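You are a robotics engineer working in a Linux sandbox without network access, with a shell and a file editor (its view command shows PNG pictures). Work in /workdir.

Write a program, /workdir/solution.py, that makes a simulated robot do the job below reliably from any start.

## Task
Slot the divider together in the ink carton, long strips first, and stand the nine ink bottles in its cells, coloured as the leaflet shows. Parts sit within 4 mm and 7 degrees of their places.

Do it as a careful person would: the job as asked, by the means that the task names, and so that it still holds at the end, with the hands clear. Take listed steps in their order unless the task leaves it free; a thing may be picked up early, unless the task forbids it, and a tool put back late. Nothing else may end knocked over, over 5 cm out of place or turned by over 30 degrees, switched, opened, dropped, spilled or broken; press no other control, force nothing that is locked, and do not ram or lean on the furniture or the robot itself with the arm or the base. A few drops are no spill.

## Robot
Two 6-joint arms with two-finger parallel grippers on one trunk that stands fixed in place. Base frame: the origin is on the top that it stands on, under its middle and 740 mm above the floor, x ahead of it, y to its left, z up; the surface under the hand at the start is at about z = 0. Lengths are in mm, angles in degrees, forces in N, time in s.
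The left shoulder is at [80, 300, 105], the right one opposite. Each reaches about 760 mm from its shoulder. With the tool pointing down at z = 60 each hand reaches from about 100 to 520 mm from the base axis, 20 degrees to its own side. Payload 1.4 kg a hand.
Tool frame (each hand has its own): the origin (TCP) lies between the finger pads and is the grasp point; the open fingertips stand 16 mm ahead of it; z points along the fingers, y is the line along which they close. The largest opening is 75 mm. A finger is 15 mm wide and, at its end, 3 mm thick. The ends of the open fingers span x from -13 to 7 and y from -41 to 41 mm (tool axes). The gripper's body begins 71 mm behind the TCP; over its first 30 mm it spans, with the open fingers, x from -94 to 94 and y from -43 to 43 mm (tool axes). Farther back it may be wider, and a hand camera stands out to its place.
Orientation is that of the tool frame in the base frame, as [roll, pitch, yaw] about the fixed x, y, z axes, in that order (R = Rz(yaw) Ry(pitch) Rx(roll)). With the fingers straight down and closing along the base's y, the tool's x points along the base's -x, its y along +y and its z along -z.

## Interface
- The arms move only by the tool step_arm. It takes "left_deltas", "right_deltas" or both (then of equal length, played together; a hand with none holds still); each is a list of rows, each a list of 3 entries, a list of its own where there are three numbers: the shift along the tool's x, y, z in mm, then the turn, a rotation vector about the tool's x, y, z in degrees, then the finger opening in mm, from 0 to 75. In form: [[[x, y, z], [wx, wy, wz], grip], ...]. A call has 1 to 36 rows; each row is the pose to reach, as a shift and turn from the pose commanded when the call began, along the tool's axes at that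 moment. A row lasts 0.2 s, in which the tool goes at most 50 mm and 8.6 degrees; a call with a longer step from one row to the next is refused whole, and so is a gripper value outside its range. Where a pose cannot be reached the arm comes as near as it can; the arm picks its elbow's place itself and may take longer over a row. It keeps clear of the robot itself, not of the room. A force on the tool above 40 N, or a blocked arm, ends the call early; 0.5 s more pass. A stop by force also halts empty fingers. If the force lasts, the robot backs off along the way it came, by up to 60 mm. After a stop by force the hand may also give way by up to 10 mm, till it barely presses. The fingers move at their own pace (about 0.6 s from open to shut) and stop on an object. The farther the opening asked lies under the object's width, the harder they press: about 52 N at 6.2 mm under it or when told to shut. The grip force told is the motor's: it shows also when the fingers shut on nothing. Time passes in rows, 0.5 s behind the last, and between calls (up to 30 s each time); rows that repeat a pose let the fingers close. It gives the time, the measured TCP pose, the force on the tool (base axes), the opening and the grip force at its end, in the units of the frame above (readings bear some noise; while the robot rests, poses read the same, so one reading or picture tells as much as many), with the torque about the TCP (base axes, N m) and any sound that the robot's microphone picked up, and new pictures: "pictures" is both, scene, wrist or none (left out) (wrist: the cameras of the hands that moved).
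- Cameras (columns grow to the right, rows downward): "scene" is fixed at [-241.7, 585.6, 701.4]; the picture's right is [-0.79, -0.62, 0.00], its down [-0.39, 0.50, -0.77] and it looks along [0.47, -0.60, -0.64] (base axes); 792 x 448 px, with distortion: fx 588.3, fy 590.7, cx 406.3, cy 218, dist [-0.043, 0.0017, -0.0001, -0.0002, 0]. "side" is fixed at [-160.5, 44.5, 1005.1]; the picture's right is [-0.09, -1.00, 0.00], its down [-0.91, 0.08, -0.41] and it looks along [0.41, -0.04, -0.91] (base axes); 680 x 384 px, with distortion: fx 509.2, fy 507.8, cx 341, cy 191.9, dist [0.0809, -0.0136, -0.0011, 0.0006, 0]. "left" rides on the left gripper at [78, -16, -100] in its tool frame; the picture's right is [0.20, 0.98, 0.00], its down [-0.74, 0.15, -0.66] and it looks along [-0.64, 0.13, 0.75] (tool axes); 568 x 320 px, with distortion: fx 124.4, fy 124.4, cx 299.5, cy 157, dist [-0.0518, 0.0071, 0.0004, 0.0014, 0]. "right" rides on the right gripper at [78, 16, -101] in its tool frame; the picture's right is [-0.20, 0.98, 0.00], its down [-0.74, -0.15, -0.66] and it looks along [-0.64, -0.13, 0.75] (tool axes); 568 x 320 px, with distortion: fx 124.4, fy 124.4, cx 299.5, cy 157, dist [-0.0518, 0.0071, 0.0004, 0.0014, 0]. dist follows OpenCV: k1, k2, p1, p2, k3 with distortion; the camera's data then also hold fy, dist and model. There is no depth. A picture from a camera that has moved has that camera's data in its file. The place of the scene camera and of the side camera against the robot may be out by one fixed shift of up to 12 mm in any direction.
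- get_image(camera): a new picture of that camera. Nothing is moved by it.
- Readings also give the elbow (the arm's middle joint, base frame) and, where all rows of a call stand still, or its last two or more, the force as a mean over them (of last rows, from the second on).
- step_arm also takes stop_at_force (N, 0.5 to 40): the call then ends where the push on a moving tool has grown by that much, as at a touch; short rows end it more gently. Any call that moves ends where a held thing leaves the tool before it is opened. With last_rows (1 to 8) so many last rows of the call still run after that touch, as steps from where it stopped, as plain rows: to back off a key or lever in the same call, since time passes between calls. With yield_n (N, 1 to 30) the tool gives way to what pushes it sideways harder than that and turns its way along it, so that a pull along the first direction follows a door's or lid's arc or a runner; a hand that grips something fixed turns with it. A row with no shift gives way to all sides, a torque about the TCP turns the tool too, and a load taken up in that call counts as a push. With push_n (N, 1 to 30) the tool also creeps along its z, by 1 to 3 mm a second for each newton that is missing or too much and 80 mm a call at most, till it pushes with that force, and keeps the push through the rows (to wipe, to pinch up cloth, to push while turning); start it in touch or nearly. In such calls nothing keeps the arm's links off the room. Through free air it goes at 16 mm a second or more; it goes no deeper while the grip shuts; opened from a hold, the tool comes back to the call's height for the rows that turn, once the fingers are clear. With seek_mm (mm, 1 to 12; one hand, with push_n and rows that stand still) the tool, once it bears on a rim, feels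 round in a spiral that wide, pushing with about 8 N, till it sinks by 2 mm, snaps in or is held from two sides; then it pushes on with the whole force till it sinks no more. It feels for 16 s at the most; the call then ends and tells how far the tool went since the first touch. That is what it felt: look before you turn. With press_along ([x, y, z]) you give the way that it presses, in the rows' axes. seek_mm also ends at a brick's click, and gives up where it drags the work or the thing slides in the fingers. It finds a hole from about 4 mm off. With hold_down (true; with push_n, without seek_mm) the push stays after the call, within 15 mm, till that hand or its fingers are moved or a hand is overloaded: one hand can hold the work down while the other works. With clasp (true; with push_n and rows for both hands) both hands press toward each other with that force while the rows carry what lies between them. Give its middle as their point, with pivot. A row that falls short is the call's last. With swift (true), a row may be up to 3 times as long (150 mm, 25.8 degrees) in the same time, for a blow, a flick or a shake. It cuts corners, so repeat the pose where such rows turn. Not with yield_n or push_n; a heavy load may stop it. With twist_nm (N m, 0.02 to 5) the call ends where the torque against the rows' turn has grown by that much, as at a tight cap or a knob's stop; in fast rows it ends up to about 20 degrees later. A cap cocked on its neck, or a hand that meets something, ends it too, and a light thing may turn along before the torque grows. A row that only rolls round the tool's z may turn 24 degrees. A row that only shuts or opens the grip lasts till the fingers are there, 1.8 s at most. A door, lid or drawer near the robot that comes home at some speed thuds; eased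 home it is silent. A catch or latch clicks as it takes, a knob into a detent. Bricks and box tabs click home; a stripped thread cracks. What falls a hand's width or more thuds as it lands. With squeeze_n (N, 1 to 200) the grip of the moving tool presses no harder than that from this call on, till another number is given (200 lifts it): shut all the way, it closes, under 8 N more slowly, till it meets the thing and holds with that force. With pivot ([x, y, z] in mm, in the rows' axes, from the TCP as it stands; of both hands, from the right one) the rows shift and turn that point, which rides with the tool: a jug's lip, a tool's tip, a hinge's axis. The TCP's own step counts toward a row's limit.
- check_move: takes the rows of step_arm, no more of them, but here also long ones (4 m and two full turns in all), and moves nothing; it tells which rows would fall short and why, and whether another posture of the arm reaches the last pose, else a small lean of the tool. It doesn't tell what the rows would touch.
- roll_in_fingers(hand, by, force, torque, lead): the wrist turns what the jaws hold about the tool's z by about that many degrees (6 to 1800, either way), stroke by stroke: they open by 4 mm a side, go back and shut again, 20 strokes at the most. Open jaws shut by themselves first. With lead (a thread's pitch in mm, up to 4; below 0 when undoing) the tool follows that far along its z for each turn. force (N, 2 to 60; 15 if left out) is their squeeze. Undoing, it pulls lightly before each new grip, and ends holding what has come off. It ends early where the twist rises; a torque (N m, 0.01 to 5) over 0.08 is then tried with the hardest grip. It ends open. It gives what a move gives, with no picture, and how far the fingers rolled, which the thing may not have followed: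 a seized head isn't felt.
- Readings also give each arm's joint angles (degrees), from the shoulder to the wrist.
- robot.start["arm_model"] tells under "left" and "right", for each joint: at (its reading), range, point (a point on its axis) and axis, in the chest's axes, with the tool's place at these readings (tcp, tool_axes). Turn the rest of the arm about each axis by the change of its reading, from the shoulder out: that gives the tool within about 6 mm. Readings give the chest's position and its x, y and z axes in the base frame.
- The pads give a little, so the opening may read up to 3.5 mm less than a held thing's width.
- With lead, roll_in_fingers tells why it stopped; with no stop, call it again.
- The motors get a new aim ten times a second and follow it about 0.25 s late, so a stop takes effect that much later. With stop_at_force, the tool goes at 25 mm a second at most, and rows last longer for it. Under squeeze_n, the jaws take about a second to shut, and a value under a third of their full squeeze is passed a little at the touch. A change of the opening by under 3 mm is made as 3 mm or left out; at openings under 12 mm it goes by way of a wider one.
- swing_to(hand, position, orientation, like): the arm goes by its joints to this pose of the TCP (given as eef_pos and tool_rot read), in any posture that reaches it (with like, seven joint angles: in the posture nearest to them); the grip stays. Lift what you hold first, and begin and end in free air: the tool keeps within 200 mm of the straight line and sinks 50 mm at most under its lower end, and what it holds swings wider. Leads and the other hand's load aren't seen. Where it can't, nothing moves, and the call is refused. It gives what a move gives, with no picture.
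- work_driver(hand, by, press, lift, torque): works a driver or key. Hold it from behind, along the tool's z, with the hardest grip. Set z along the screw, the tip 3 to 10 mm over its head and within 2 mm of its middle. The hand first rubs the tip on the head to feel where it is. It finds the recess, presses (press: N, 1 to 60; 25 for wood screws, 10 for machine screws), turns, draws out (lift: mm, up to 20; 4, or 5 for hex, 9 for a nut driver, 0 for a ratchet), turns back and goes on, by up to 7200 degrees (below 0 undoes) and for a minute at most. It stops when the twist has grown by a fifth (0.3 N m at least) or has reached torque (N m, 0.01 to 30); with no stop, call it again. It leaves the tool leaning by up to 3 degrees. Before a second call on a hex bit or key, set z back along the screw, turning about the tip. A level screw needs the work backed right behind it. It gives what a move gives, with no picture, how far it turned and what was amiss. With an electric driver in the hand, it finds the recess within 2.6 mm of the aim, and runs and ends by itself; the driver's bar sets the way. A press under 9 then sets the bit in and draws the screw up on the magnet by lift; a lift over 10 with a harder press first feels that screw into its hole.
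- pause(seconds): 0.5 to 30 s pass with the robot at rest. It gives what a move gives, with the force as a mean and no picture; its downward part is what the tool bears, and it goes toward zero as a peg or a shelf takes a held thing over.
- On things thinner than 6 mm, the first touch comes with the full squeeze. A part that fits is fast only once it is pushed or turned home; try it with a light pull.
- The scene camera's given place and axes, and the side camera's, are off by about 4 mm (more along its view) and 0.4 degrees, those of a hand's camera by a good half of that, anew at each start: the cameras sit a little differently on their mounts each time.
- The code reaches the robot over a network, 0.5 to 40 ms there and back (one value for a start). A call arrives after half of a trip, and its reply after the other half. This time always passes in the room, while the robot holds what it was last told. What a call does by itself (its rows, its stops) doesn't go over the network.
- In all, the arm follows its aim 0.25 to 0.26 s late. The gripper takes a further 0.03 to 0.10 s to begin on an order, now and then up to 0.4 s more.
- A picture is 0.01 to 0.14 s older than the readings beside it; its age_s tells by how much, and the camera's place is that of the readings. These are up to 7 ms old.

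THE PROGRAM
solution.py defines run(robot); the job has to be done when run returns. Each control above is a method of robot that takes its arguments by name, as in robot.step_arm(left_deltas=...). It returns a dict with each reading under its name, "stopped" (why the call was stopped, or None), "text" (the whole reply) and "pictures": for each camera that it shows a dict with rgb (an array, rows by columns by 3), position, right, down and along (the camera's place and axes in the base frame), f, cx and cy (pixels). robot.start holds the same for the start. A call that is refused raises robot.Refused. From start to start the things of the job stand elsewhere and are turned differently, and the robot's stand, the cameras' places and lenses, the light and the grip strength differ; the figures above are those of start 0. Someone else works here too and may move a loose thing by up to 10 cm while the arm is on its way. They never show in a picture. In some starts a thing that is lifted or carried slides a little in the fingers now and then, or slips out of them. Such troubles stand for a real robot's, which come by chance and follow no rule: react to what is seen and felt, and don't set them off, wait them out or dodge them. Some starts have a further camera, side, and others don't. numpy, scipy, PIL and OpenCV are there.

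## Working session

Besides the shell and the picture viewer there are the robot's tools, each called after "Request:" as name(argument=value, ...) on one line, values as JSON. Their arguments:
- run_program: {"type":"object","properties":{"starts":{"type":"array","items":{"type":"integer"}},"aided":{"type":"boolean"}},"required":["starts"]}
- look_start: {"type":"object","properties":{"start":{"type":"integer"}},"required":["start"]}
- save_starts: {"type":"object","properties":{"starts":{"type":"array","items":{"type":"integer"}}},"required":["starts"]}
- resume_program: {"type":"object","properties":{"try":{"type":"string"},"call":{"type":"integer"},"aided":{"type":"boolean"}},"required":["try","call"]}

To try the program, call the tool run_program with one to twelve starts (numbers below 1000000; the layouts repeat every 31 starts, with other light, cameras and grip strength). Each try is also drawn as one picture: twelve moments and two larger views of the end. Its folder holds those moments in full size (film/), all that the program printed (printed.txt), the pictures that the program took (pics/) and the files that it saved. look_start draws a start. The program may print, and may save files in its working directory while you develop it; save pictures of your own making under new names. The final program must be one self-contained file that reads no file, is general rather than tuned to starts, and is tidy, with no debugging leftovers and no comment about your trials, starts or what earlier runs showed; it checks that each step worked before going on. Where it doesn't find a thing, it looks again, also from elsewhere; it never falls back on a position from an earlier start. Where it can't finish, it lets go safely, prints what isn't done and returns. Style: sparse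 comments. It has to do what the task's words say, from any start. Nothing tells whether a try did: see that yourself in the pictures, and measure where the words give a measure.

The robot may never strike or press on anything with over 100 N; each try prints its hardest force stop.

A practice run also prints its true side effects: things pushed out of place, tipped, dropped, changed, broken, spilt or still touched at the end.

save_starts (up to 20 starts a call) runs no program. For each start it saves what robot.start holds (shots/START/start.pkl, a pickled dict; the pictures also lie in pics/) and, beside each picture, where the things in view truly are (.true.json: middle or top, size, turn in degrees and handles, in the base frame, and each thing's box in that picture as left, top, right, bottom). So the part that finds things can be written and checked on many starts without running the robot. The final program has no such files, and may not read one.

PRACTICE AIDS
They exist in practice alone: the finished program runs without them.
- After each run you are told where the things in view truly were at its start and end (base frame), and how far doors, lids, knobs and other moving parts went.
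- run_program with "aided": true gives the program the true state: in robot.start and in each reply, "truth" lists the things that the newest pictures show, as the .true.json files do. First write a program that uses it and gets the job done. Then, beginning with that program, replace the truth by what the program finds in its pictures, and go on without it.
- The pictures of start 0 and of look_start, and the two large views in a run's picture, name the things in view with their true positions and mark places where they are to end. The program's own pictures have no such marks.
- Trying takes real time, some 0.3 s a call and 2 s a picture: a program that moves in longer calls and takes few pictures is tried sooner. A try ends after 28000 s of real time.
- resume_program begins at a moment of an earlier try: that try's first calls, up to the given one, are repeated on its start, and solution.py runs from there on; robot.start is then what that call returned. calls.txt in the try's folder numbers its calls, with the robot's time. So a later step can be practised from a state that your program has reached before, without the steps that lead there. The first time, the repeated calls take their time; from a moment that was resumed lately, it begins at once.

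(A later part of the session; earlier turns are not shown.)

```bash
cd /workdir/dev; cat src/06_scene.py
```

```text
# ---------------------------------------------------------------- what stands where

BOTTLES = {ink: BottleModel(ink) for ink in INKS}
BOTTLE_BULK = [hull(np.vstack([ring(21.5, 0, 8), ring(21.5, 50, 8), ring(15.2, 61, 8)])),
               hull(np.vstack([ring(15.2, 0, 8), ring(15.2, BOTTLE_HEIGHT, 8)]))]
TABLE = box((-900, -1500, -100), (1500, 1500, 0))
POLE = [hull(np.vstack([ring(55, 0, 8), ring(55, 85, 8)])), hull(np.vstack([ring(38, 0, 8), ring(32, 900, 8)]))]
# How a bottle may come to rest on or against the carton and the stand: its middle's height, and its slope in degrees.
ATTITUDES = {"carton": [(66, 0), (63, 27), (63, -27), (63, 55), (57, -50), (44, 90), (44, -90), (87, 90),
                        (40, 40), (40, -40)],
             "stand": [(42, 0), (61, 90), (30, 22), (30, -22)]}
LEAFLET_BULK = [hull(np.vstack([on_sheet([-215, 215], [0, 300]), on_sheet([-215, 215], 0) + 140 * EX]))]


class Thing:
    """Something that stands on the table; value holds its x, y and yaw.

    doubt is how far off these may be when it is first seen, and jitter how far they may creep between looks.
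    """

    doubt, jitter = np.array([60, 60, 15 * DEG]), np.array([1, 1, 0.5 * DEG])

    def __init__(self, name, model, value):
        self.name, self.model, self.value = name, model, np.array(value, float)
        self.contents, self.awaited = [], []
        self.votes, self.score, self.lost = 0, 0.0, False

    @property
    def frame(self):
        return self.frame_at(self.value)

    @property
    def round(self):
        return self.name in INKS

    def frame_at(self, value):
        return on_table(*value)

    def bulk(self):
        return placed(BOTTLE_BULK if self.name in INKS else self.model.solids + self.contents, self.frame)

    def seek(self, view, reach, swing, step=6.0):
        """The value near its own that the picture suits best, and how well."""
        attitude = self.frame_at(np.r_[0, 0, 0, self.value[3:]])

        def sample(eye):
            groups = swatches(self.model, apply(inverse(attitude), eye))
            return {hue: apply(attitude, points) for hue, points in groups.items()}

        place, score = search(view, sample, self.value[:3], reach, 0 if self.round else swing, step)
        return np.r_[place, self.value[3:]], score


class Fallen(Thing):
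    """A bottle that has fallen; value holds its middle's x and y, its cap's heading, its height and its slope."""

    round, jitter = False, np.array([1.5, 1.5, DEG, 0.2, 0.2 * DEG])

    def __init__(self, ink, place, heading=0.0, height=BOTTLE_RADIUS, slope=0.0):
        super().__init__(ink, BOTTLES[ink], [*place, heading, height, slope])
        self.doubt = np.r_[Thing.doubt, (0.5, 0.5 * DEG) if height == BOTTLE_RADIUS else (10, 12 * DEG)]

    def frame_at(self, value):
        x, y, heading, height, slope = value
        return on_table(x, y, heading) @ pose(height * EZ, (np.pi / 2 - slope) * EY) @ pose(-BOTTLE_HEIGHT / 2 * EZ)


def standing(ink, place):
    return Thing(ink, BOTTLES[ink], [*place, 0])


class FixedCamera:
    """value holds the shift and turn of its true place from the given one."""

    def __init__(self, name, picture):
        self.name, self.given, self.value = name, View(picture).frame, np.zeros(6)


def nearest(things, place, reach):
    distances = {thing: np.linalg.norm(thing.value[:2] - place) for thing in things}
    return min((thing for thing in things if distances[thing] < reach), key=distances.get, default=None)


class Scene:
    """One Kalman filter over the things' places, the arms' joint errors and the fixed cameras' errors."""

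    def __init__(self, robot):
        self.robot, self.rows, self.spread = robot, {}, np.zeros((0, 0))
        self.arms = [Arm(robot, name) for name in ("left", "right")]
        self.cameras = [FixedCamera(name, picture) for name, picture in robot.start["pictures"].items()
                        if name not in ("left", "right")]
        for arm, other in (self.arms, self.arms[::-1]):
            arm.keep_clear = robot_bulk(arm, other)
            self.add(arm, np.radians([1.5, 2, 2, 2, 2, 1.5]))
        for camera in self.cameras:
            self.add(camera, [7.0] * 3 + [0.4 * DEG] * 3)
        self.pictured = {arm: arm.joints for arm in self.arms}
        self.mounts = {arm: [] for arm in self.arms}
        self.things, self.carton, self.stand, self.views, self.upset = [], None, None, [], False
        self.leaflet, self.leaflet_score, self.charts = None, 0.0, Counter()

    @property
    def bottles(self):
        return [thing for thing in self.things if thing.name in INKS]

    @property
    def chart_known(self):
        return max(self.charts.values(), default=0) > 1

    def add(self, member, sigmas):
        self.rows[member] = len(self.spread) + np.arange(len(sigmas))
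        self.spread = np.pad(self.spread, (0, len(sigmas)))
        self.loosen(member, sigmas)

    def loosen(self, member, sigmas):
        self.spread[self.rows[member], self.rows[member]] += np.square(sigmas)

    def look(self, eye):
        reply = self.robot.get_image(camera=eye.name)
        view = View(reply["pictures"][eye.name])
        view.eye, view.hand = eye, []
        view.room = POLE + [solid for arm in self.arms if arm is not eye for solid in arm_bulk(arm, arm.posture)]
        if eye in self.arms:
            eye.opening = reply.get(eye.name + "_grip_width", eye.opening)
            self.reply = reply #DEV
            if eye.opening > 70:
                self.find_fingers(view, eye)
            links = eye.posture - eye.value
            view.place = lambda value: eye.tool(links + value) @ eye.mount
            view.hand = placed(hand_solids(eye.opening), inverse(eye.mount), 2.0)
            view.joints = eye.joints
        else:
            view.place = functools.partial(nudged, eye.given)
        self.prepare(view)
        return view

    def find_fingers(self, view, arm):
        """Sets the camera's place on the hand by where it sees the open fingers."""
        spread = np.diag([3.0] * 3 + [0.001] * 3) ** 2
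        found = fit(view, finger_model(75.0), inverse(arm.mount), spread, reaches=(4, 3, 2, 1.5))
        if found.support > 0.55:
            self.mounts[arm].append(inverse(found.frame)[:3, 3])
            arm.mount[:3, 3] = np.median(self.mounts[arm], 0)

    def prepare(self, view, *subjects):
        """Brings the view's place up to date, and lists what may hide the subjects in it."""
        view.frame = view.place(view.eye.value)
        solids = list(view.room)
        for thing in self.things:
            solids += placed(thing.contents + thing.awaited, thing.frame, 1.5) if thing in subjects else thing.bulk()
        if self.leaflet is not None:
            solids += placed(LEAFLET_BULK, self.leaflet)
        view.in_front = view.hand + placed(solids, inverse(view.frame))

    def fit_thing(self, view, thing, start, spread):
        """The fit, how unlikely it is, and the filter's change and new spread with it."""
        def relative(change):
            return inverse(view.place(view.eye.value + change[:6])) @ thing.frame_at(thing.value + change[6:])

        rows = np.r_[self.rows[view.eye], self.rows[thing]]
        guess = relative(np.zeros(len(rows)))
        slopes = np.stack([between(guess, relative(d)) for d in np.eye(len(rows)) * 1e-4], -1) * 1e4
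        pixel = np.linalg.norm(guess[:3, 3]) / view.focal[0]
        noise = pixel * np.repeat([0.2, (0.7 if thing.name in INKS else 0.15) * DEG], 3)
        expected = slopes @ spread[np.ix_(rows, rows)] @ slopes.T + np.diag(noise ** 2)
        found = fit(view, thing.model, guess, expected, inverse(view.frame) @ thing.frame_at(start))
        prior, away = np.linalg.inv(expected), between(guess, found.frame)
        gain = spread[:, rows] @ slopes.T @ prior
        gained = expected - np.linalg.inv(prior + found.information)
        return found, away @ prior @ away, gain @ away, spread - gain @ gained @ gain.T

    def observe(self, view, thing, start, least):
        """Fits the thing's model to the picture and takes the result in; False if it does not fit."""
        if view.eye in self.arms and view.joints is not self.pictured[view.eye]:
            # The links flex by a share of the joints' travel.
            self.loosen(view.eye, np.hypot(0.05 * DEG, 0.012 * (view.joints - self.pictured[view.eye])))
            self.pictured[view.eye] = view.joints
        self.prepare(view, thing)
        moved = self.spread.copy()
        moved[self.rows[thing], self.rows[thing]] += thing.doubt ** 2
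        for spread in (self.spread, moved):
            found, surprise, change, spread = self.fit_thing(view, thing, start, spread)
            self.last = found, surprise #DEV
            if found.support >= least and found.count >= 12 and surprise < 30:
                self.spread, thing.lost = spread, False
                for member, rows in self.rows.items():
                    member.value = member.value + change[rows]
                self.prepare(view)
                return True
        return False

    def enter(self, view, thing, least):
        """Takes a newly seen thing in, if its model fits."""
        self.add(thing, thing.doubt)
        if not self.observe(view, thing, thing.value, least):
            del self.rows[thing]
            return False
        self.things.append(thing)
        return True

    def forget(self, thing):
        self.things = [other for other in self.things if other is not thing]

    def discover(self, views, name, model, swing, least):
        """Takes the carton or the stand in from the view that shows it best."""
        options = []
        for view in views:
            self.prepare(view)
            for place in blobs(view, "card", 30, 110, 0.3, 3):
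                pixel = np.linalg.norm(view.frame[:3, 3] - [*place, 0]) / view.focal[0]
                if pixel < 4.5 and not nearest([thing for thing in (self.carton, self.stand) if thing], place, 100):
                    thing = Thing(name, model, [*place, 0])
                    thing.value, score = thing.seek(view, 45, swing, 9.0)
                    options.append((score - 0.03 * pixel, view, thing))
        for score, view, thing in sorted(options, key=lambda option: -option[0]):
            if score > 0.56 and self.enter(view, thing, least):
                return thing
        return None

    def locate(self, view, thing, reaches):
        """Looks for a known thing in ever wider rounds about its place, and takes it in if it is there."""
        for reach in reaches:
            self.prepare(view, thing)
            start, score = thing.seek(view, reach, reach / 3 * DEG) if reach else (thing.value, 1.0)
            # Fewer edges will do where a wide search by hue comes back to the same place.
            stays = reach > 100 and score > 0.7 and np.linalg.norm((start - thing.value)[:2]) < 15
            least = (0.55 if thing.name in INKS else 0.62) - 0.17 * stays
            if score > 0.5 and self.observe(view, thing, start, least):
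                return True
        return False

    def spot_leaflet(self, view):
        view.frame, view.in_front = view.place(view.eye.value), []
        place, score = search(view, leaflet_swatches, (480, -80, 0), (170, 480), 10 * DEG, 8.0)
        chart, margin = read_chart(view, on_table(*place))
        margin *= max(Counter(chart).values()) < 7
        if score + 0.15 * margin > max(self.leaflet_score, 0.75):
            self.leaflet, self.leaflet_score = on_table(*place), score + 0.15 * margin
        if score > 0.6 and margin > 0.1:
            self.charts[chart] += margin

    def fallen(self, view, ink, place):
        """The fallen bottle that best explains a patch of ink which shows over this place, if any does."""
        def merit(option):
            spread = np.diag(limits(8, (10, 10, 0.01)) ** 2)
            found = fit(view, option.model, inverse(view.frame) @ option.frame, spread)
            return option.score + 0.25 * found.support + 0.03 * (option.value[3] == BOTTLE_RADIUS)

        eye, options = view.frame[:3, 3], []
        attitudes = [(thing, *each) for thing in (self.carton, self.stand) if self.over(thing, place, 35)
                     for each in ATTITUDES[thing.name]]
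        for thing, height, slope in attitudes + [(None, BOTTLE_RADIUS, 0)]:
            option = Fallen(ink, place + (place - eye[:2]) * (60 - height) / (eye[2] - 60), 0.0, height, slope * DEG)
            option.value, option.score = option.seek(view, 36, np.pi * (abs(slope) < 90))
            middle, leaning = option.value[:2], abs(slope) % 90 and height <= 40
            possible = self.over(thing, middle, 30 if leaning else 8) if thing else True
            possible &= height > 40 or not self.over(self.carton, middle, 0)
            axis = apply(inverse(view.frame) @ option.frame, np.outer([8, 24, 40, 56, 72], EZ))
            if possible and option.score > (0.74 if height > 40 else 0.8) and self.seated(view, ink, axis).mean() < 0.7:
                options.append(option)
        self.last_options = [(o, merit(o)) for o in options] #DEV
        return max(options, key=merit, default=None)

    def seated(self, view, ink, points):
        """Whether the lines of sight to points in the camera's frame meet bottles of this ink in their cells."""
        solids = [solid for thing in self.things for solid in placed(thing.contents, thing.frame, 2.0)
                  if solid.hue == ink]
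        return cast(np.zeros(3), points, placed(solids, inverse(view.frame)))[1] >= 0

    def spot_bottles(self, view):
        """Finds the bottles in view, and drops those that are plainly no longer there."""
        seen = [bottle for bottle in self.bottles if not bottle.round and self.locate(view, bottle, (0,))]
        for ink in INKS:
            self.prepare(view)
            for place in blobs(view, ink, 60, 30, 0.4, 10):
                known = [bottle for bottle in self.bottles if bottle.name == ink]
                self.prepare(view, nearest([bottle for bottle in known if bottle not in seen], place, 80))
                point = apply(inverse(view.frame), [(*place, 60)])
                if view.visible(point * 0.9 if self.upset else point).all() and not self.seated(view, ink, point).any():
                    seen.append(self.spot_bottle(view, ink, place, known, seen))
        for bottle in sorted(self.bottles, key=lambda bottle: bottle.score):
            bottle.votes = min(bottle.votes + 1, 2) if bottle in seen else bottle.votes - 2 * self.absent(view, bottle)
            twins = [other for other in self.bottles if other is not bottle and other.name == bottle.name]
            if bottle.votes <= 0 or nearest(twins, bottle.value[:2], 25):
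                self.forget(bottle)

    def spot_bottle(self, view, ink, place, known, seen):
        found, hidden_by = standing(ink, place), view.in_front
        if not self.over(self.carton, place, 0):
            found.value, found.score = found.seek(view, 36, 0)
        bottle = nearest(known, found.value[:2], 38)
        if bottle and bottle.round and bottle not in seen and found.score > (0.7 if self.upset else 0.55):
            if self.observe(view, bottle, found.value, 0.5):
                bottle.score = max(bottle.score, found.score)
                return bottle
        sharp = np.linalg.norm(view.frame[:3, 3] - [*place, 60]) < 3.2 * view.focal[0]
        if self.upset and sharp and found.score < 0.88:
            view.in_front = hidden_by
            other = self.fallen(view, ink, place)
            if other and other.score > found.score + 0.03:
                found, bottle = other, nearest(known, other.value[:2], 38)
        if bottle in seen and bottle or found.score <= max(0.66, bottle.score if bottle else 0):
            return None
        things = self.things
        self.forget(bottle)
        if self.enter(view, found, 0.55):
            return found
        self.things = things
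        return None

    @staticmethod
    def over(thing, place, margin):
        half = (CARTON if thing and thing.name == "carton" else STAND)[:2] / 2
        return bool(thing) and (abs(apply(inverse(thing.frame), [*place, 0])[:2]) < half + margin).all()

    def absent(self, view, bottle):
        """Whether the view shows the bottle's place well, and none of its ink there."""
        self.prepare(view, bottle)
        points = apply(inverse(view.frame) @ bottle.frame, np.vstack([ring(8, z, 4) for z in (50, 62, 74)]))
        clear = view.visible(points).all() and np.linalg.norm(points[0]) < 3.5 * view.focal[0]
        return clear and view.read(view.match(bottle.name), view.project(points)).mean() < 0.15

    def digest(self, views):
        self.views += views
        if not self.chart_known:
            for view in views:
                self.spot_leaflet(view)
        self.carton = self.carton or self.discover(views, "carton", carton_model(), 90 * DEG, 0.8)
        self.stand = self.stand or self.discover(views, "stand", stand_model(range(4)), 180 * DEG, 0.6)
        for view in views:
            for thing in filter(None, (self.carton, self.stand)):
                self.locate(view, thing, (120 if thing.lost else 60,))
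            self.spot_bottles(view)

    def bare(self):
        """Places on the table, and how far round each the last survey showed it bare."""
        xs, ys = np.arange(-40, 640, 10.0), np.arange(-800, 600, 10.0)
        places, votes = grid(xs, ys), 0.0
        for view in self.views:
            self.prepare(view)
            points = apply(inverse(view.frame), np.c_[places, np.zeros(len(places))])
            votes += view.visible(points) * (view.read(view.match("table"), view.project(points)) - 0.4)
        room = distance_transform_edt(np.pad((votes > 0).reshape(len(xs), len(ys)), 1))[1:-1, 1:-1]
        return places, 10 * room.ravel()

    def spots(self, arm):
        """Bare places in the arm's reach, the roomiest first."""
        places, room = self.bare()
        awkward = abs(np.linalg.norm(places - arm.points[0, :2], axis=1) - 340)
        remote, chosen = np.linalg.norm(places - self.carton.value[:2], axis=1), []
        for k in np.argsort(0.3 * awkward + 0.1 * remote - np.minimum(room, 90)):
            if room[k] > 45 and awkward[k] < 150 and all(np.linalg.norm(places[k] - other) > 70 for other in chosen):
                chosen.append(places[k])
        return chosen[:10]
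```

View /workdir/runs/035_start261/film.png

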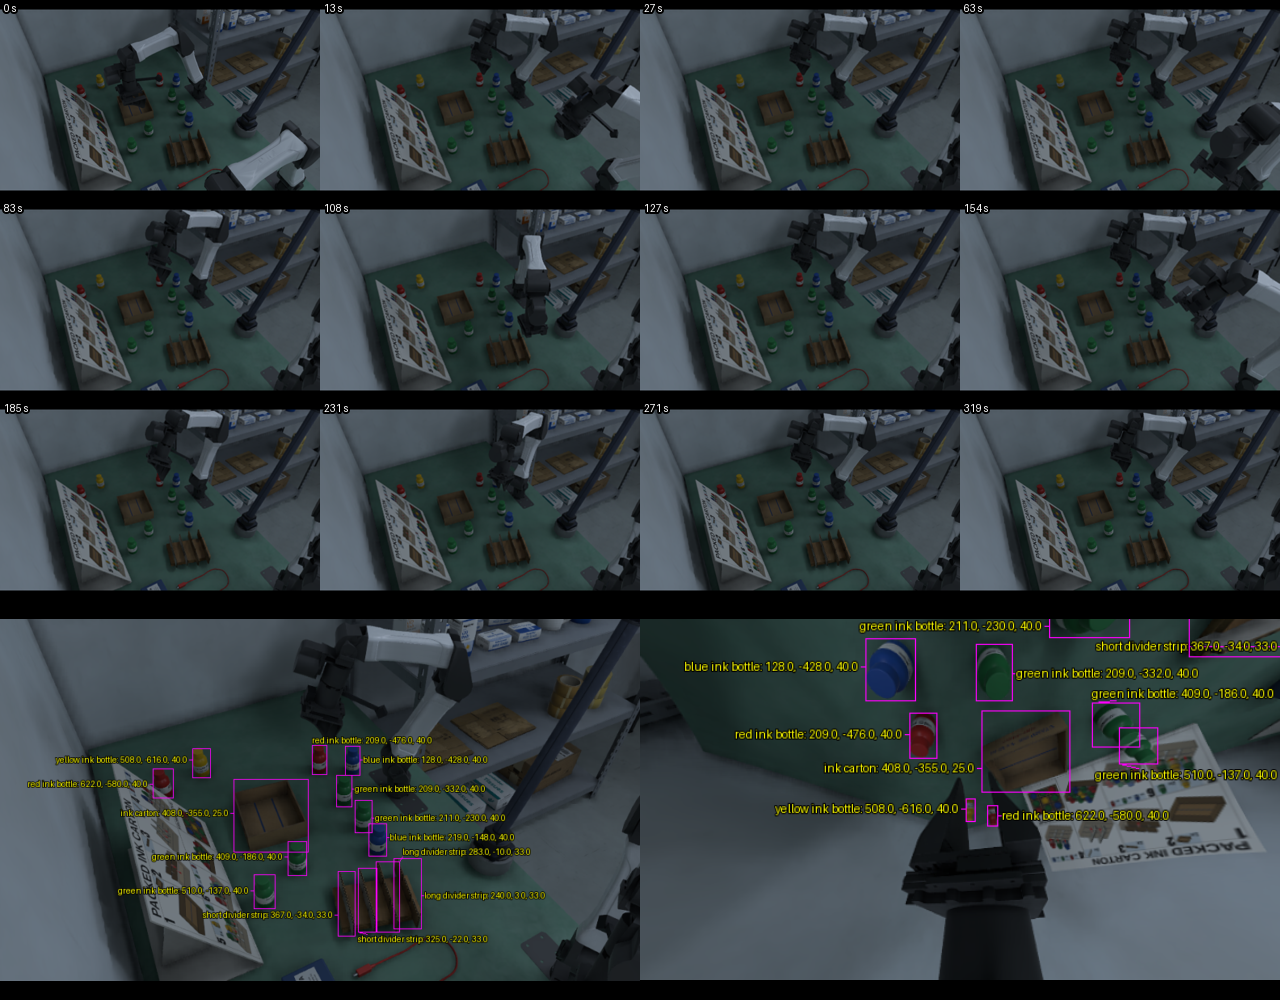

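```bash
cd /workdir/dev; cat src/07_job.py
```

```text
# ---------------------------------------------------------------- how the parts are handled

STRIP_SEATS = ([pose((0, side * CELL_PITCH[1] / 2, CARD + STRIP_HEIGHT / 2)) for side in (-1, 1)]
               + [pose((side * CELL_PITCH[0] / 2, 0, CARD + STRIP_HEIGHT / 2), 90 * DEG * EZ) for side in (-1, 1)])
CELLS = [pose((*(CELL_PITCH * [k % 3 - 1, 1 - k // 3]), CARD)) for k in range(9)]
WALLS = [pose(turn=k * 90 * DEG * EZ) @ pose((0, (CARTON[1 - k % 2] - CARD) / 2, CARTON[2])) for k in range(4)]
FAR = np.radians([0.0, -12, 85, 75, 90, 0])
OUTLOOKS = [[(CARRY, 25, 0), (CARRY, 70, 0)], [(FAR, 50, 70), (FAR, 10, -70), (FAR, 0, 70)]]
Part = namedtuple("Part", "kind holder seat")
Lift = namedtuple("Lift", "cost holder frames entry")
Plan = namedtuple("Plan", "cost arm carried part pick place")
NO_LIFT = Lift(np.inf, None, None, None)


def no_goal(arm, carried, solids, source):
    return NO_LIFT._replace(cost=0.0)


def tilt_cost(tilt):
    return 0.012 * abs(tilt - 15) + 0.4 * (tilt > 35)


class Entry:
    """A slanted way into a tight seat: one edge of the part dips in first, on the side that way points to."""

    def __init__(self, kind, seat, way):
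        self.kind, self.seat, self.way = kind, seat, way
        self.edges = [seat[:3, 3] * [1, 1, 0] + sign * way * kind.span / 2 + CARD * EZ for sign in (1, -1)]
        self.sides = np.array([CARTON[2] - CARD if abs(edge @ way) > 60 else STRIP_HEIGHT for edge in self.edges])
        self.angle = np.arcsin((kind.lead + self.sides[1] - self.sides[0]) / kind.span)

    def frame(self, out, depth, share=1.0):
        """The part with a share of the slant, its first edge that deep and that far beyond touching the side."""
        angle = self.angle * share
        out += self.kind.play - max(depth, self.kind.dip) * np.tan(angle)
        shift = out * self.way + (self.sides[0] - depth) * EZ
        return pose(self.edges[0] + shift, np.cross(EZ, self.way) * angle) @ pose(-self.edges[0]) @ self.seat

    def raised(self, height):
        return pose(height * EZ) @ self.seat

    def depths(self, frame):
        """How far the first and the second edge lie below the tops of their sides."""
        return self.sides + CARD - apply(frame @ inverse(self.seat), self.edges)[:, 2]


class Strip:
    """lead is how much deeper than the second edge the first one goes in, and gap how far from its side."""

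    width, squeeze, wide, ajar, tracker = CARD, 18.0, 28.0, 20.0, Flutes
    play, lead, dip, gap, push, late_slant, slack = 1.0, 16.0, 8.0, 3.5, 1.5, 0.7, 3.5
    pick_heights, place_heights = [0, 22, 28, 58, 85], [0, 30, 60, 75, 90]
    fine, turns = ((2, 1.0, 2.5), (1, 1.2, 0.8)), np.array([0, np.pi])
    # A strip can rock in the stand's slot, which lets a stretched arm take it with the hand leaning.
    rocks = [(abs(angle) / 6, pose(-16 * EZ, angle * DEG * EX) @ pose(16 * EZ)) for angle in (0, -5.5, 5.5)]
    # The farther the hand sits toward -x, the less of the strip its camera sees.
    grasps = [(tilt_cost(tilt) + cost, grasp((x - 5 + tilt / 4, 0, 13), tilt * DEG))
              for tilt in (-25, -12, -6, 0, 10, 20, 30, 35, 40)
              for x, cost in [(0, 0), (24, 0.5), (48, 0.7), (-24, 0.9), (-48, 2.5)]]

    def __init__(self, size):
        self.size, self.name, self.model, self.span = size, size + " strip", strip_model(size), STRIP_LENGTH[size]
        self.hover, self.leeway, self.tolerance = (5.0, [9.0, 1.4], 2.2) if size == "long" else (25.0, np.inf, np.inf)
        self.load = np.c_[grid(np.linspace(-1, 1, 7) * (self.span / 2 - 4), [0], [-17, 17]), np.full(14, 4.0)]

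    def entries(self, seat):
        return [(0.0, Entry(self, seat, sign * seat[:3, 0])) for sign in (-1, 1)]

    def astray(self, view, frame):
        """How far the picture shows the part from this frame; None if it is not there."""
        clearness, aside = zigzag(view, self.span, frame)
        return aside * EY if clearness > (0.38 if self.size == "long" else 0.7) else None

    def firm(self, pinch):
        return True


class StripToPress(Strip):
    """A strip in its seat, met from above by the shut fingertips."""

    wide, turns, pick_heights = 0.0, np.arange(4) * 90 * DEG, [0, 22, 45, 65, 85]
    grasps = [(tilt_cost(tilt), grasp((0, 0, STRIP_HEIGHT / 2 + 8), tilt * DEG)) for tilt in (0, 10, 20, 30)]


class Bottle:
    width, squeeze, wide, ajar, tracker = 2 * CAP_RADIUS, 45.0, 50.0, 36.0, Outline
    play, lead, dip, gap, push, late_slant, slack = 1.5, 10.0, 5.0, 4.5, 2.0, 0.0, 9.0
    pick_heights, place_heights = [0, 20, 40, 66, 92], [0, 27, 54, 73, 92]
    fine, hover, leeway, tolerance = ((0.9, 0.9, 2.0), (1.5, 1.5, 10)), 4.0, 1.7, [2.2, 2.8]
    turns = np.arange(24) * 15 * DEG
    grasps = [(tilt_cost(tilt), grasp((0, 0, 70), tilt * DEG)) for tilt in (-12, -6, 0, 6, 12, 22, 32, 42, 50)]
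    load = np.c_[np.vstack([ring(12, 7, 8), ring(12, 40, 8)]), np.full(16, 8.0)]
    span = 2 * BOTTLE_RADIUS

    def __init__(self, ink):
        self.ink, self.name, self.model = ink, ink + " bottle", BOTTLES[ink]

    def entries(self, seat):
        """The cells are tight along y only and are filled from +y on; the camera judges distance least well."""
        options = [Entry(self, seat, way) for way in (-EY, EY)]
        return [(12 * entry.angle ** 2 + 2.0 * (entry.way[1] > 0 and entry.sides[0] == STRIP_HEIGHT)
                 + 0.4 * seat[1, 0] ** 2, entry) for entry in options]

    def astray(self, view, frame):
        free = fit(view, self.model, frame, np.diag(limits((3, 2, 4), (1, 1, 0.01)) ** 2))
        if free.support < 0.45 or free.count < 10 or between(frame, free.frame)[2] > 7:
            return None
        grounded = fit(view, self.model, frame, np.diag(limits((3, 3, 0.2), (0.2, 0.2, 0.01)) ** 2), free.frame)
        return between(frame, (grounded if grounded.support > 0.45 else free).frame)[:3] * [1, 1, 0]

    def firm(self, pinch):
        """A bottle that is pinched at the very top of its cap swings at any touch."""
        return pinch[2] < BOTTLE_HEIGHT - 1.5 and abs(pinch[0]) < 8


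class BottleByCap(Bottle):
    """A fallen bottle, taken so that it can be stood up."""

    wide = 44.0
    grasps = [(0.3 * (tilt < 0), grasp((0, 0, 70), tilt * DEG)) for tilt in (-63, -55, -40, -22, 0, 22, 40, 55, 63)]


class BottleByBody(Bottle):
    """A fallen bottle, taken so that it can be laid down another way round."""

    width, wide = 38.5, 62.0
    grasps = [(abs(tilt - 90) / 60 + 0.5 * (z < 30), grasp((0, 0, z), sign * tilt * DEG))
              for tilt in range(54, 127, 18) for sign in (1, -1) for z in (30, 14)]


class BottleToDrag(Bottle):
    """A fallen bottle that lies too close to something to be taken; the fingertips go astride its top."""

    wide, turns = 24.0, [0.0]
    grasps = [(abs(tilt - 90) / 60 + abs(roll) / 40,
               grasp((-28 * sign, 0, 25), sign * tilt * DEG) @ pose(turn=(roll + 90 - 90 * sign) * DEG * EZ))
              for tilt in range(50, 131, 20) for sign in (1, -1) for roll in (-30, -15, 0, 15, 30)]

    def dragged(self, frame):
        return pose(-9 * EZ) @ frame


class Wall:
    """A wall of the carton, by which the carton is drawn along the table; the fingertips go astride it."""

    name, wide, load, turns, pick_heights = "carton", 16.0, None, [0.0], [0, 22, 40, 66, 85]
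    grasps = [(tilt_cost(tilt), grasp((0, 0, -3), tilt * DEG) @ pose(turn=turn * EZ))
              for tilt in (-12, 0, 12, 25) for turn in (0, np.pi)]

    def dragged(self, frame):
        return frame @ pose((self.wide - CARD) / 2 * EY)


# ---------------------------------------------------------------- the job

class Job:
    def __init__(self, robot):
        self.robot, self.scene = robot, Scene(robot)
        self.slots, self.strips, self.chart, self.filled = [0, 1, 2, 3], [], (), 0
        self.arm, self.held, self.carried, self.tracker = None, None, None, None
        self.way_out, self.level, self.drift, self.stale, self.under_way = [], 0, np.zeros(3), True, False
        self.firm, self.balked, self.tried, self.touch_ups, self.shifts, self.flaws = True, False, Counter(), 0, 0, []
        self.right = -500.0  # The hands keep out of the room beyond this y, where nothing of the job stands.

    # ---- getting about

    def obstacles(self, arm, without=None):
        scene = self.scene
        self.right = min([self.right] + [thing.value[1] - 200 for thing in scene.things + [without] if thing])
        solids = [TABLE, *POLE] + [box((-900, -1500, 0), (x, y, 1500)) for x, y in [(-130, 1500), (1500, self.right)]]
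        if scene.leaflet is not None:
            sheet = on_sheet([-900, 215], [-5, 300])
            solids += placed([hull(np.vstack([sheet, sheet * [0, 1, 1] + 300 * EX])),
                              box((170, -1500, 0), (900, 1500, 1500))], scene.leaflet)
        if without and without is scene.stand:
            solids += placed(stand_model(self.slots[1:]).solids, without.frame)
        return solids + [solid for thing in scene.things if thing is not without for solid in thing.bulk()]

    def travel(self, posture):
        arm, self.way_out = self.arm, []
        spheres = hand_spheres(arm, arm.opening)
        if self.held:
            spheres = np.vstack([spheres, np.c_[apply(self.carried, self.held.load[:, :3]), self.held.load[:, 3]]])
        arm.follow(route(arm, posture, spheres, self.obstacles(arm)), 30.0, True)

    def use(self, arm):
        if self.arm not in (None, arm):
            self.travel(PARKED)
        self.arm = arm

    def postures(self, holder, frames):
        postures, room = self.arm.solve(holder.frame @ np.asarray(frames) @ inverse(self.carried))
        if room.min() < -1 * DEG:
            raise Failed("the place is out of the %s arm's reach" % self.arm.name)
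        return postures

    def glide(self, holder, frames, pace, learn=True):
        self.arm.follow(self.postures(holder, frames), pace, learn)

    def steer(self, holder, frame, shift, turn, **options):
        return self.arm.steer(holder.frame @ frame, self.carried, limits(shift, turn), **options)

    def approach(self, lift):
        """Goes to the top of a lift, looks about, and notes the way back out of it."""
        holder, self.level = lift.holder, len(lift.frames) - 1
        self.travel(self.postures(holder, lift.frames[-1:])[0])
        _, down, ahead = apply(inverse(self.arm.camera()), [*holder.value[:2], 0])
        if holder.name in INKS and not self.held and abs(down) > 1.15 * ahead:
            # A hand that is swung far out has the bottle in its picture only from lower down.
            self.descend(lift, 2, 15.0)
        view = self.check(holder, 20) if holder in self.scene.things else self.look()
        self.scene.spot_bottles(view)
        self.way_out = self.postures(holder, lift.frames)
        return view

    def descend(self, lift, level, pace):
        self.way_out = self.postures(lift.holder, lift.frames)
        self.arm.follow(self.way_out[level:self.level][::-1], pace, True)
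        self.level = level

    def hover(self, plan, opening):
        self.use(plan.arm)
        self.carried, plan.arm.grip = plan.carried, opening
        return self.approach(plan.pick)

    def withdraw(self):
        """Rises straight up at first, then along the lift that the hand came down."""
        arm, way, self.way_out = self.arm, self.way_out, []
        heights = [arm.tool(posture)[2, 3] - arm.frame[2, 3] for posture in way]
        above = [k for k, height in enumerate(heights) if height > 10]
        if above:
            posture, room = arm.solve(pose(heights[above[0]] * EZ) @ arm.frame)
            arm.follow([posture if room > 0 else way[above[0]]], 7.0)
        if above[1:]:
            arm.follow(way[above[1:]], 15.0, arm.aim_known)

    # ---- looking

    def survey(self):
        """Looks over the table from more and more places, till all that is needed has been found."""
        scene = self.scene
        if self.arm:
            self.travel(PARKED)
        for arm in scene.arms:
            arm.follow([np.r_[arm.posture[0], CARRY[1:]], PARKED], 35.0)
        scene.views, views = [], [scene.look(eye) for eye in scene.cameras + scene.arms]
        for outlooks in OUTLOOKS:
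            for arm in scene.arms:
                for posture, heading, roll in outlooks:
                    goal = posture + np.radians([heading, 0, 0, 0, 0, roll])
                    arm.follow([np.r_[arm.posture[0], CARRY[1:5], arm.posture[5]], goal], 35.0, True)
                    views.append(scene.look(arm))
                arm.follow([np.r_[arm.posture[0], CARRY[1:]], PARKED], 35.0, True)
            scene.digest(views)
            views = []
            self.chart = max(scene.charts, key=scene.charts.get, default=())
            found = scene.carton and scene.stand and not scene.carton.lost and not scene.stand.lost
            if found and scene.chart_known and not self.missing():
                break
        if not (found and self.chart):
            raise Failed("the carton, the stand or the leaflet is nowhere to be seen")
        self.stale = False
        if scene.upset and self.missing():
            for _ in self.inspect():
                if not self.missing():
                    break

    def inspect(self, *parts):
        """Pictures, one by one, from above these parts and then above the carton's middle, with either hand."""
        arms = sorted(self.scene.arms, key=lambda arm: arm is not self.arm)
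        for arm, part in itertools.product(arms, [*parts, Part(Bottle(INKS[0]), self.scene.carton, pose(20 * EZ))]):
            plan = self.plan(part, no_goal, [arm])
            if plan:
                yield self.hover(plan, 75.0)

    def measure(self, kind, seat):
        """How far a picture, from here or else from elsewhere, shows the part from its seat; None if none shows it."""
        scene = self.scene
        scene.carton.awaited = placed(kind.model.solids, seat, 1.0)
        others = self.inspect(Part(kind, scene.carton, seat))
        for view in itertools.chain([self.check(scene.carton, np.inf, True)], others):
            itself = nearest(scene.bottles, (scene.carton.frame @ seat)[:2, 3], 30)
            scene.prepare(view, itself)
            off = kind.astray(view, inverse(view.frame) @ scene.carton.frame @ seat)
            if off is not None:
                scene.forget(itself)
                scene.upset = False
                return off
            scene.upset = True
        return None

    def missing(self):
        wanted = Counter(self.chart[self.filled + isinstance(self.held, Bottle):])
        return wanted - Counter(bottle.name for bottle in self.scene.bottles)

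    def look(self):
        """A picture from the working hand, which also tells how the part now sits between the fingers."""
        arm, kind, scene = self.arm, self.held, self.scene
        view = scene.look(arm)
        if kind:
            if arm.opening < 0.5 * kind.width:
                raise Failed("the %s has slipped out" % kind.name)
< truncated lines 304-472 >
...l)[:2, 3] - arm.points[0, :2]), arm, cell)
                    for arm in self.scene.arms for cell in CELLS[self.filled:]), key=lambda option: option[0])

    def make_room(self):
        """A plan to draw the carton away from an arm's foot; None if there is no need or no way."""
        def goal(arm, carried, solids, source):
            return self.plan_lift(arm, Part(Wall(), rest, wall), carried, solids + rest.bulk())

        carton, options = self.scene.carton, []
        if len(self.strips) in (1, 2) or self.shifts > 2 or not self.cramped():
            return None
        others = [solid for solid in self.obstacles(self.scene.arms[0], carton) if solid is not TABLE]
        points = grid(*[np.linspace(-0.5, 0.5, 17) * side for side in CARTON[:2]], [15])
        for wall, length in itertools.product(WALLS, range(12, 37, 4)):
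            rest = Thing(carton.name, carton.model, carton.value + length * (carton.frame @ wall)[:3, 1])
            rest.contents, gain = carton.contents, self.room(rest)[0] - self.room(carton)[0]
            if gain > 6 and gap_to(others, apply(rest.frame, points), 0.0) > 0:
                options.append((0.2 * length - min(gain, 22), wall, rest))
        for _, wall, rest in sorted(options, key=lambda option: option[0]):
            plan = self.plan(Part(Wall(), carton, wall), goal)
            if plan:
                self.shifts += 1
                return plan
        return None

    def to_table(self):
        """The best way to put the held part on any bare spot of the table."""
        arm, kind = self.arm, self.held
        seat = pose(STRIP_HEIGHT / 2 * EZ * isinstance(kind, Strip))
        lifts = [self.plan_lift(arm, Part(kind, standing(INKS[0], place), seat), self.carried, self.obstacles(arm))
                 for place in self.scene.spots(arm)]
        return min(lifts, key=lambda lift: lift.cost, default=NO_LIFT)

    def replan(self, kind, target):
        """The way on for the part that is held; if it hangs loose, by way of the table."""
        for way, goal in self.goals(kind, target)[::1 if self.firm else -1]:
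            if type(way) is type(self.held):
                place = goal(self.arm, self.carried, self.obstacles(self.arm), None)
                if place.cost < np.inf:
                    return place
        place = self.to_table() if isinstance(kind, Bottle) else NO_LIFT
        if place.cost < np.inf:
            return place
        raise Failed("there is no way on for the %s" % kind.name)

    # ---- taking and placing

    def reach(self, plan, opening):
        """Brings the open fingers to the part."""
        arm, kind, holder, frames = plan.arm, plan.part.kind, plan.part.holder, plan.pick.frames
        self.tried[arm, plan.carried.tobytes()] += 1
        self.hover(plan, opening)
        hold = self.carried, opening - 4, kind.load, self.obstacles(arm, holder)
        if rate(arm, holder.frame @ frames[None], *hold)[0] == np.inf:
            raise Failed("the way to the %s is no longer free" % kind.name)
        self.descend(plan.pick, 1, 15.0)
        self.check(holder, 14, holder is self.scene.carton)
        self.steer(holder, frames[1], 3.0, 2.0)
        self.descend(plan.pick, 0, 8.0)
        self.check(holder, 8, holder is self.scene.carton or isinstance(holder, Fallen))
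        self.steer(holder, frames[0], (1.5, 1.0, 1.3), (1, 1.5, 1.2))
        self.way_out = self.postures(holder, frames)

    def drag(self, plan):
        (kind, thing, seat), rest = plan.part, plan.place.holder
        shift = rest.value - thing.value
        self.reach(plan, kind.wide)
        rest.value = thing.value + shift
        way = [kind.dragged(thing.frame_at(value) @ seat) for value in np.linspace(thing.value, rest.value, 6)]
        self.glide(thing, inverse(thing.frame) @ way, 4.0, False)
        thing.value, self.way_out = rest.value, self.postures(rest, plan.place.frames)
        self.scene.loosen(thing, thing.doubt / 4)
        self.withdraw()
        self.scene.spot_bottles(self.check(self.scene.carton, np.inf, True))

    def grip(self, kind, frame):
        """Shuts the fingers on the part at this frame; they centre it between them."""
        arm = self.arm
        away = between(self.carried, inverse(arm.frame) @ frame)
        arm.set_grip(0.0, squeeze_n=kind.squeeze)
        if not max(kind.width - 4.5, 1.5) < arm.opening < max(kind.width + 1, 6):
            raise Failed("the %s is not between the fingers" % kind.name)
        self.held, self.carried, self.tracker = kind, nudged(self.carried, away * [1, 0, 1, 0, 1, 0]), None
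        self.scene.carton.awaited, self.balked = [], False

    def take(self, plan):
        holder = plan.part.holder
        self.reach(plan, plan.part.kind.wide)
        self.grip(plan.part.kind, holder.frame @ plan.pick.frames[0])
        self.under_way, self.tried = True, Counter()
        if holder is self.scene.stand:
            holder.model = stand_model(self.slots[1:])
            self.slots.pop(0)
        else:
            self.scene.forget(holder)
        self.look()
        self.withdraw()
        return plan.place

    def depths(self, entry):
        self.check(self.scene.carton, 20, True)
        return entry.depths(inverse(self.scene.carton.frame) @ self.arm.frame @ self.carried)

    def check_hold(self):
        if not (self.firm or self.balked):
            self.balked = True
            raise Failed("the %s has slid between the fingers" % self.held.name)

    def enter(self, entry):
        """Dips the first edge in, lays it against its side, and goes on down till the second edge is in too."""
        kind, carton = self.held, self.scene.carton
        gap, dip, push = kind.gap, kind.dip, kind.push
        for _ in range(3):
            self.check(carton, 15)
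            self.check_hold()
            self.steer(carton, entry.frame(-gap, -5), (1.3, 1.3, 2.5), (1.2, 0.8, 1.2))
            dipped = entry.frame(-gap, dip)
            self.glide(carton, [dipped], 3.0)
            self.steer(carton, dipped, (2.0, 2.0, 1.2), 1.5, tries=2, learn=False)
            if self.depths(entry)[0] > 0.6 * dip:
                self.steer(carton, dipped, (2.0, 1.5, 1.4), (1.5, 1.0, 1.5), tries=2, learn=False)
                deep = kind.lead + 3.5
                way = [entry.frame(push, 1.15 * dip), entry.frame(push + 2.5, deep),
                       entry.frame(push + 3.5, deep + max(entry.sides[0] - entry.sides[1], 0), kind.late_slant)]
                self.glide(carton, way, 2.0, False)
                self.drift += entry.way
                if self.depths(entry).min() > (deep - kind.lead * kind.late_slant) * 0.45:
                    return
                NOTE('second edge caught') #DEV
                self.glide(carton, [entry.frame(0, kind.lead - 2), entry.frame(0, dip)], 3.0, False)
                push, dip = push + 1.5, dip + 1.5
            else:
                NOTE('first edge caught') #DEV
                gap += 1.0
            self.glide(carton, [entry.frame(-gap, -5)], 4.0, False)
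        self.firm = False
        raise Failed("the %s has caught on an edge" % kind.name)

    def insert(self, place):
        kind, carton, entry = self.held, place.holder, place.entry
        self.approach(place)
        self.check_hold()
        self.glide(carton, [*place.frames[-2:-1], entry.frame(-kind.gap, -5)], 10.0)
        self.enter(entry)
        self.glide(carton, [entry.frame(-kind.play, kind.lead + 3.5, 0), entry.raised(kind.hover)], 3.0, False)
        self.deposit(entry)

    def centre(self, kind, seat, off):
        """Takes a part that stands well off its place in the carton, and sets it down again."""
        carton = self.scene.carton
        plan = self.plan(Part(kind, carton, seat), self.into(kind, seat))
        if plan:
            pick = plan.place._replace(frames=pose(off) @ plan.place.frames)
            self.reach(plan._replace(pick=pick), kind.ajar + 6)
            self.grip(kind, carton.frame @ pick.frames[0])
            self.deposit(plan.place.entry)

    def deposit(self, entry):
        kind, lead = self.held, np.zeros(2)
        for _ in range(3):
            off = self.settle(entry, lead)
            if np.linalg.norm(off[:2] / kind.leeway) < 1:
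                break
            lead = np.clip(lead - 0.6 * off[:2], -3, 3)
        if off[2] > kind.slack:
            raise Failed("the %s does not go down" % kind.name)
        self.let_go(kind.ajar)

    def settle(self, entry, lead):
        """Lines the part up over its seat and sets it down, aiming off by lead; tells how far off the seat it ends."""
        kind, carton = self.held, self.scene.carton
        if self.offset(entry)[2] < kind.hover / 2:
            self.glide(carton, [entry.raised(kind.hover)], 3.0, False)
        self.check(carton, 10, True)
        self.steer(carton, entry.raised(kind.hover), *kind.fine, tries=4, learn=False)
        for _ in range(3):
            self.glide(carton, [entry.seat @ pose((*lead, -1.5))], 4.0, False)
            self.check(carton, 20, True)
            if not 1.5 < self.offset(entry)[2] < 12:
                break
        return self.offset(entry)

    def offset(self, entry):
        return between(self.scene.carton.frame @ entry.seat, self.arm.frame @ self.carried)[:3]

    def lower(self, most):
        """Lowers the hand till something bears it."""
        arm, start = self.arm, self.arm.frame
        for depth in np.arange(5, most, 5.0):
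            posture, room = arm.solve(pose(-depth * EZ) @ start)
            if room < -1 * DEG:
                break
            arm.follow([posture], 5.0)
            if arm.frame[2, 3] > start[2, 3] - depth + 4.5:
                break

    def set_down(self, place):
        self.approach(place)
        self.descend(place, 1, 12.0)
        self.lower(45)
        self.let_go(self.held.wide)
        self.under_way = False
        self.withdraw()
        self.scene.spot_bottles(self.look())
        self.stale = bool(self.missing())

    def press(self, kind, seat):
        """Pushes a strip down into its slots."""
        carton = self.scene.carton
        plan = self.plan(Part(StripToPress(kind.size), carton, seat), no_goal)
        if plan:
            self.hover(plan, 0.0)
            self.descend(plan.pick, 2, 12.0)
            self.check(carton, 15)
            self.steer(carton, plan.pick.frames[2], 1.2, 2.0)
            self.lower(55)
            self.withdraw()

    def let_go(self, opening):
        self.held = None
        self.arm.set_grip(opening)

    def recover(self):
        """Brings the hand back up into free air, and looks the table over again if that is needed."""
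        arm, scene = self.arm, self.scene
        if self.held:
            arm.note(self.robot.pause(seconds=1.0))
            if arm.opening < 0.5 * self.held.width:
                self.held, self.stale, scene.upset = None, True, True
                for bottle in scene.bottles:
                    bottle.score = 0.0
        if arm:
            if not self.held and arm.grip == 0:
                self.let_go(Bottle.ajar)
            self.withdraw()
        for arm in scene.arms:
            if not arm.aim_known:
                arm.restate_aim()
        if self.stale:
            self.survey()

    def advance(self, kind, seat):
        """Does the next thing that brings a part of this kind to its seat; True once it is seen there."""
        self.recover()
        if self.held or not self.under_way:
            plan = None if self.held else self.make_room() or self.choose(kind, seat)
            if plan and isinstance(plan.part.kind, (BottleToDrag, Wall)):
                self.drag(plan)
            else:
                place = self.take(plan) if plan else self.replan(kind, seat)
                (self.insert if place.entry else self.set_down)(place)
            return False
        off = self.measure(kind, seat)
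        if off is None and kind.name == "short strip":
            self.press(kind, seat)
            off = self.measure(kind, seat)
        if off is not None and np.linalg.norm(off[:2] / kind.tolerance) > 1 and self.touch_ups < 3:
            self.touch_ups += 1
            self.centre(kind, seat, off)
            return False
        # The long strips stand loose till a short one locks them.
        if len(self.strips) < 3 and any(self.measure(Strip(size), at) is None for size, at in self.strips):
            raise Stuck("a long strip has fallen over in the carton")
        self.under_way, self.touch_ups = False, 0
        if off is None:
            raise Failed("the %s is not in its seat" % kind.name)
        if np.linalg.norm(off) > 4:
            self.flaws.append("a %s stands %.1f mm off its place" % (kind.name, np.linalg.norm(off)))
        return True

    def put(self, kind, seat):
        """Seats a part, starting over from wherever a try goes wrong."""
        scene, troubles = self.scene, Counter()
        for _ in range(24):
            try:
                if self.advance(kind, seat):
                    scene.upset = not all(bottle.round for bottle in scene.bottles)
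                    return
            except (Failed, self.robot.Refused) as trouble:
                NOTE(trouble) #DEV
                troubles[str(trouble)] += 1
                if troubles[str(trouble)] == 4:
                    break
        raise Stuck("; ".join(troubles))

    def work(self):
        scene = self.scene
        for (size, _), seat in zip(STAND_SLOTS, STRIP_SEATS):
            self.put(Strip(size), seat)
            self.strips.append((size, seat))
            scene.carton.model = carton_model(self.strips)
        for ink, cell in zip(self.chart, CELLS):
            self.put(Bottle(ink), cell)
            scene.carton.contents += [solid._replace(hue=ink) for solid in placed(BOTTLE_BULK, cell)]
            self.filled += 1

    def clear_away(self):
        """Lets go of whatever is still held, on something that bears it, and parks the hand."""
        troubles, self.stale = (Failed, self.robot.Refused), False
        with contextlib.suppress(*troubles):
            self.recover()
            place = self.to_table() if self.held else NO_LIFT
            if place.cost < np.inf:
                self.set_down(place)
        with contextlib.suppress(*troubles):
            if self.held:
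                self.way_out = [self.arm.posture]
                self.lower(300)
                self.let_go(self.held.wide)
                self.withdraw()
            if self.arm:
                self.travel(PARKED)


def run(robot):
    job = Job(robot)
    try:
        job.work()
    except Stuck as trouble:
        job.flaws.append("%d of the 4 strips and %d of the 9 bottles are not in place (%s)"
                         % (4 - len(job.strips), 9 - job.filled, trouble))
    job.clear_away()
    if job.flaws:
        print("Not done: %s." % "; ".join(job.flaws))
    else:
        print("Done: the divider is built and the nine bottles stand in their cells.")
```

```bash
cd /workdir/dev; cat see.py; ls ../runs/035_start261/pics | head -60
```

```text
# see.py run ncols scale crop pic[h]...   (h: only the held model; r: raw)
from lib import *
import pickle,sys,glob
def load_run(run):
    d=sorted(glob.glob('/workdir/runs/'+run+'*'))[0]
    V,FT=pickle.load(open(d+'/views.pkl','rb')); views={}; fits=[]
    for n,name,rgb,focal,centre,dist,frame,truth in V:
        v=View(dict(rgb=rgb,f=focal[0],fy=focal[1],cx=centre[0]+.5,cy=centre[1]+.5,dist=dist,right=frame[:3,0],down=frame[:3,1],along=frame[:3,2],position=frame[:3,3])); v.truth=truth; v.name=name; views[n]=v
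    for n,tag,(cls,hue,lines,solids),fr,front,extra in FT:
        if cls=='BottleModel': m=BOTTLES[hue]
        else: m=Model(); m.lines=lines; m.solids=[Solid(*s) for s in solids]
        fits.append((n,tag,m,fr,[Solid(*s) for s in front],extra))
    return views,fits
if __name__=='__main__':
    views,fits=load_run(sys.argv[1]); ims=[]; crop=tuple(map(int,sys.argv[4].split(',')))
    for a in sys.argv[5:]:
        n=int(a.rstrip('hrt')); v=views[n]; items=[]
        for k,tag,m,fr,front,e in fits:
            if k==n and a[-1]!='r' and (tag=='held')==(a[-1]=='h'): v.in_front=front; items.append((m,fr))
        ims.append(overlay(v,items,crop,float(sys.argv[3]),a))
    sheet(ims,int(sys.argv[2]))
000_left.json
000_left.png
000_right.json
000_right.png
000_scene.json
000_scene.png
000_side.json
000_side.png
006_scene.json
006_scene.png
007_side.json
007_side.png
008_left.json
008_left.png
009_right.json
009_right.png
011_left.json
011_left.png
014_left.json
014_left.png
018_right.json
018_right.png
020_right.json
020_right.png
025_left.json
025_left.png
029_left.json
029_left.png
033_left.json
033_left.png
037_right.json
037_right.png
041_right.json
041_right.png
045_right.json
045_right.png
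050_right.json
050_right.png
055_scene.json
055_scene.png
056_side.json
056_side.png
057_left.json
057_left.png
058_right.json
058_right.png
060_left.json
060_left.png
062_left.json
062_left.png
066_right.json
066_right.png
068_right.json
068_right.png
073_left.json
073_left.png
076_left.json
076_left.png
080_left.json
080_left.png
```

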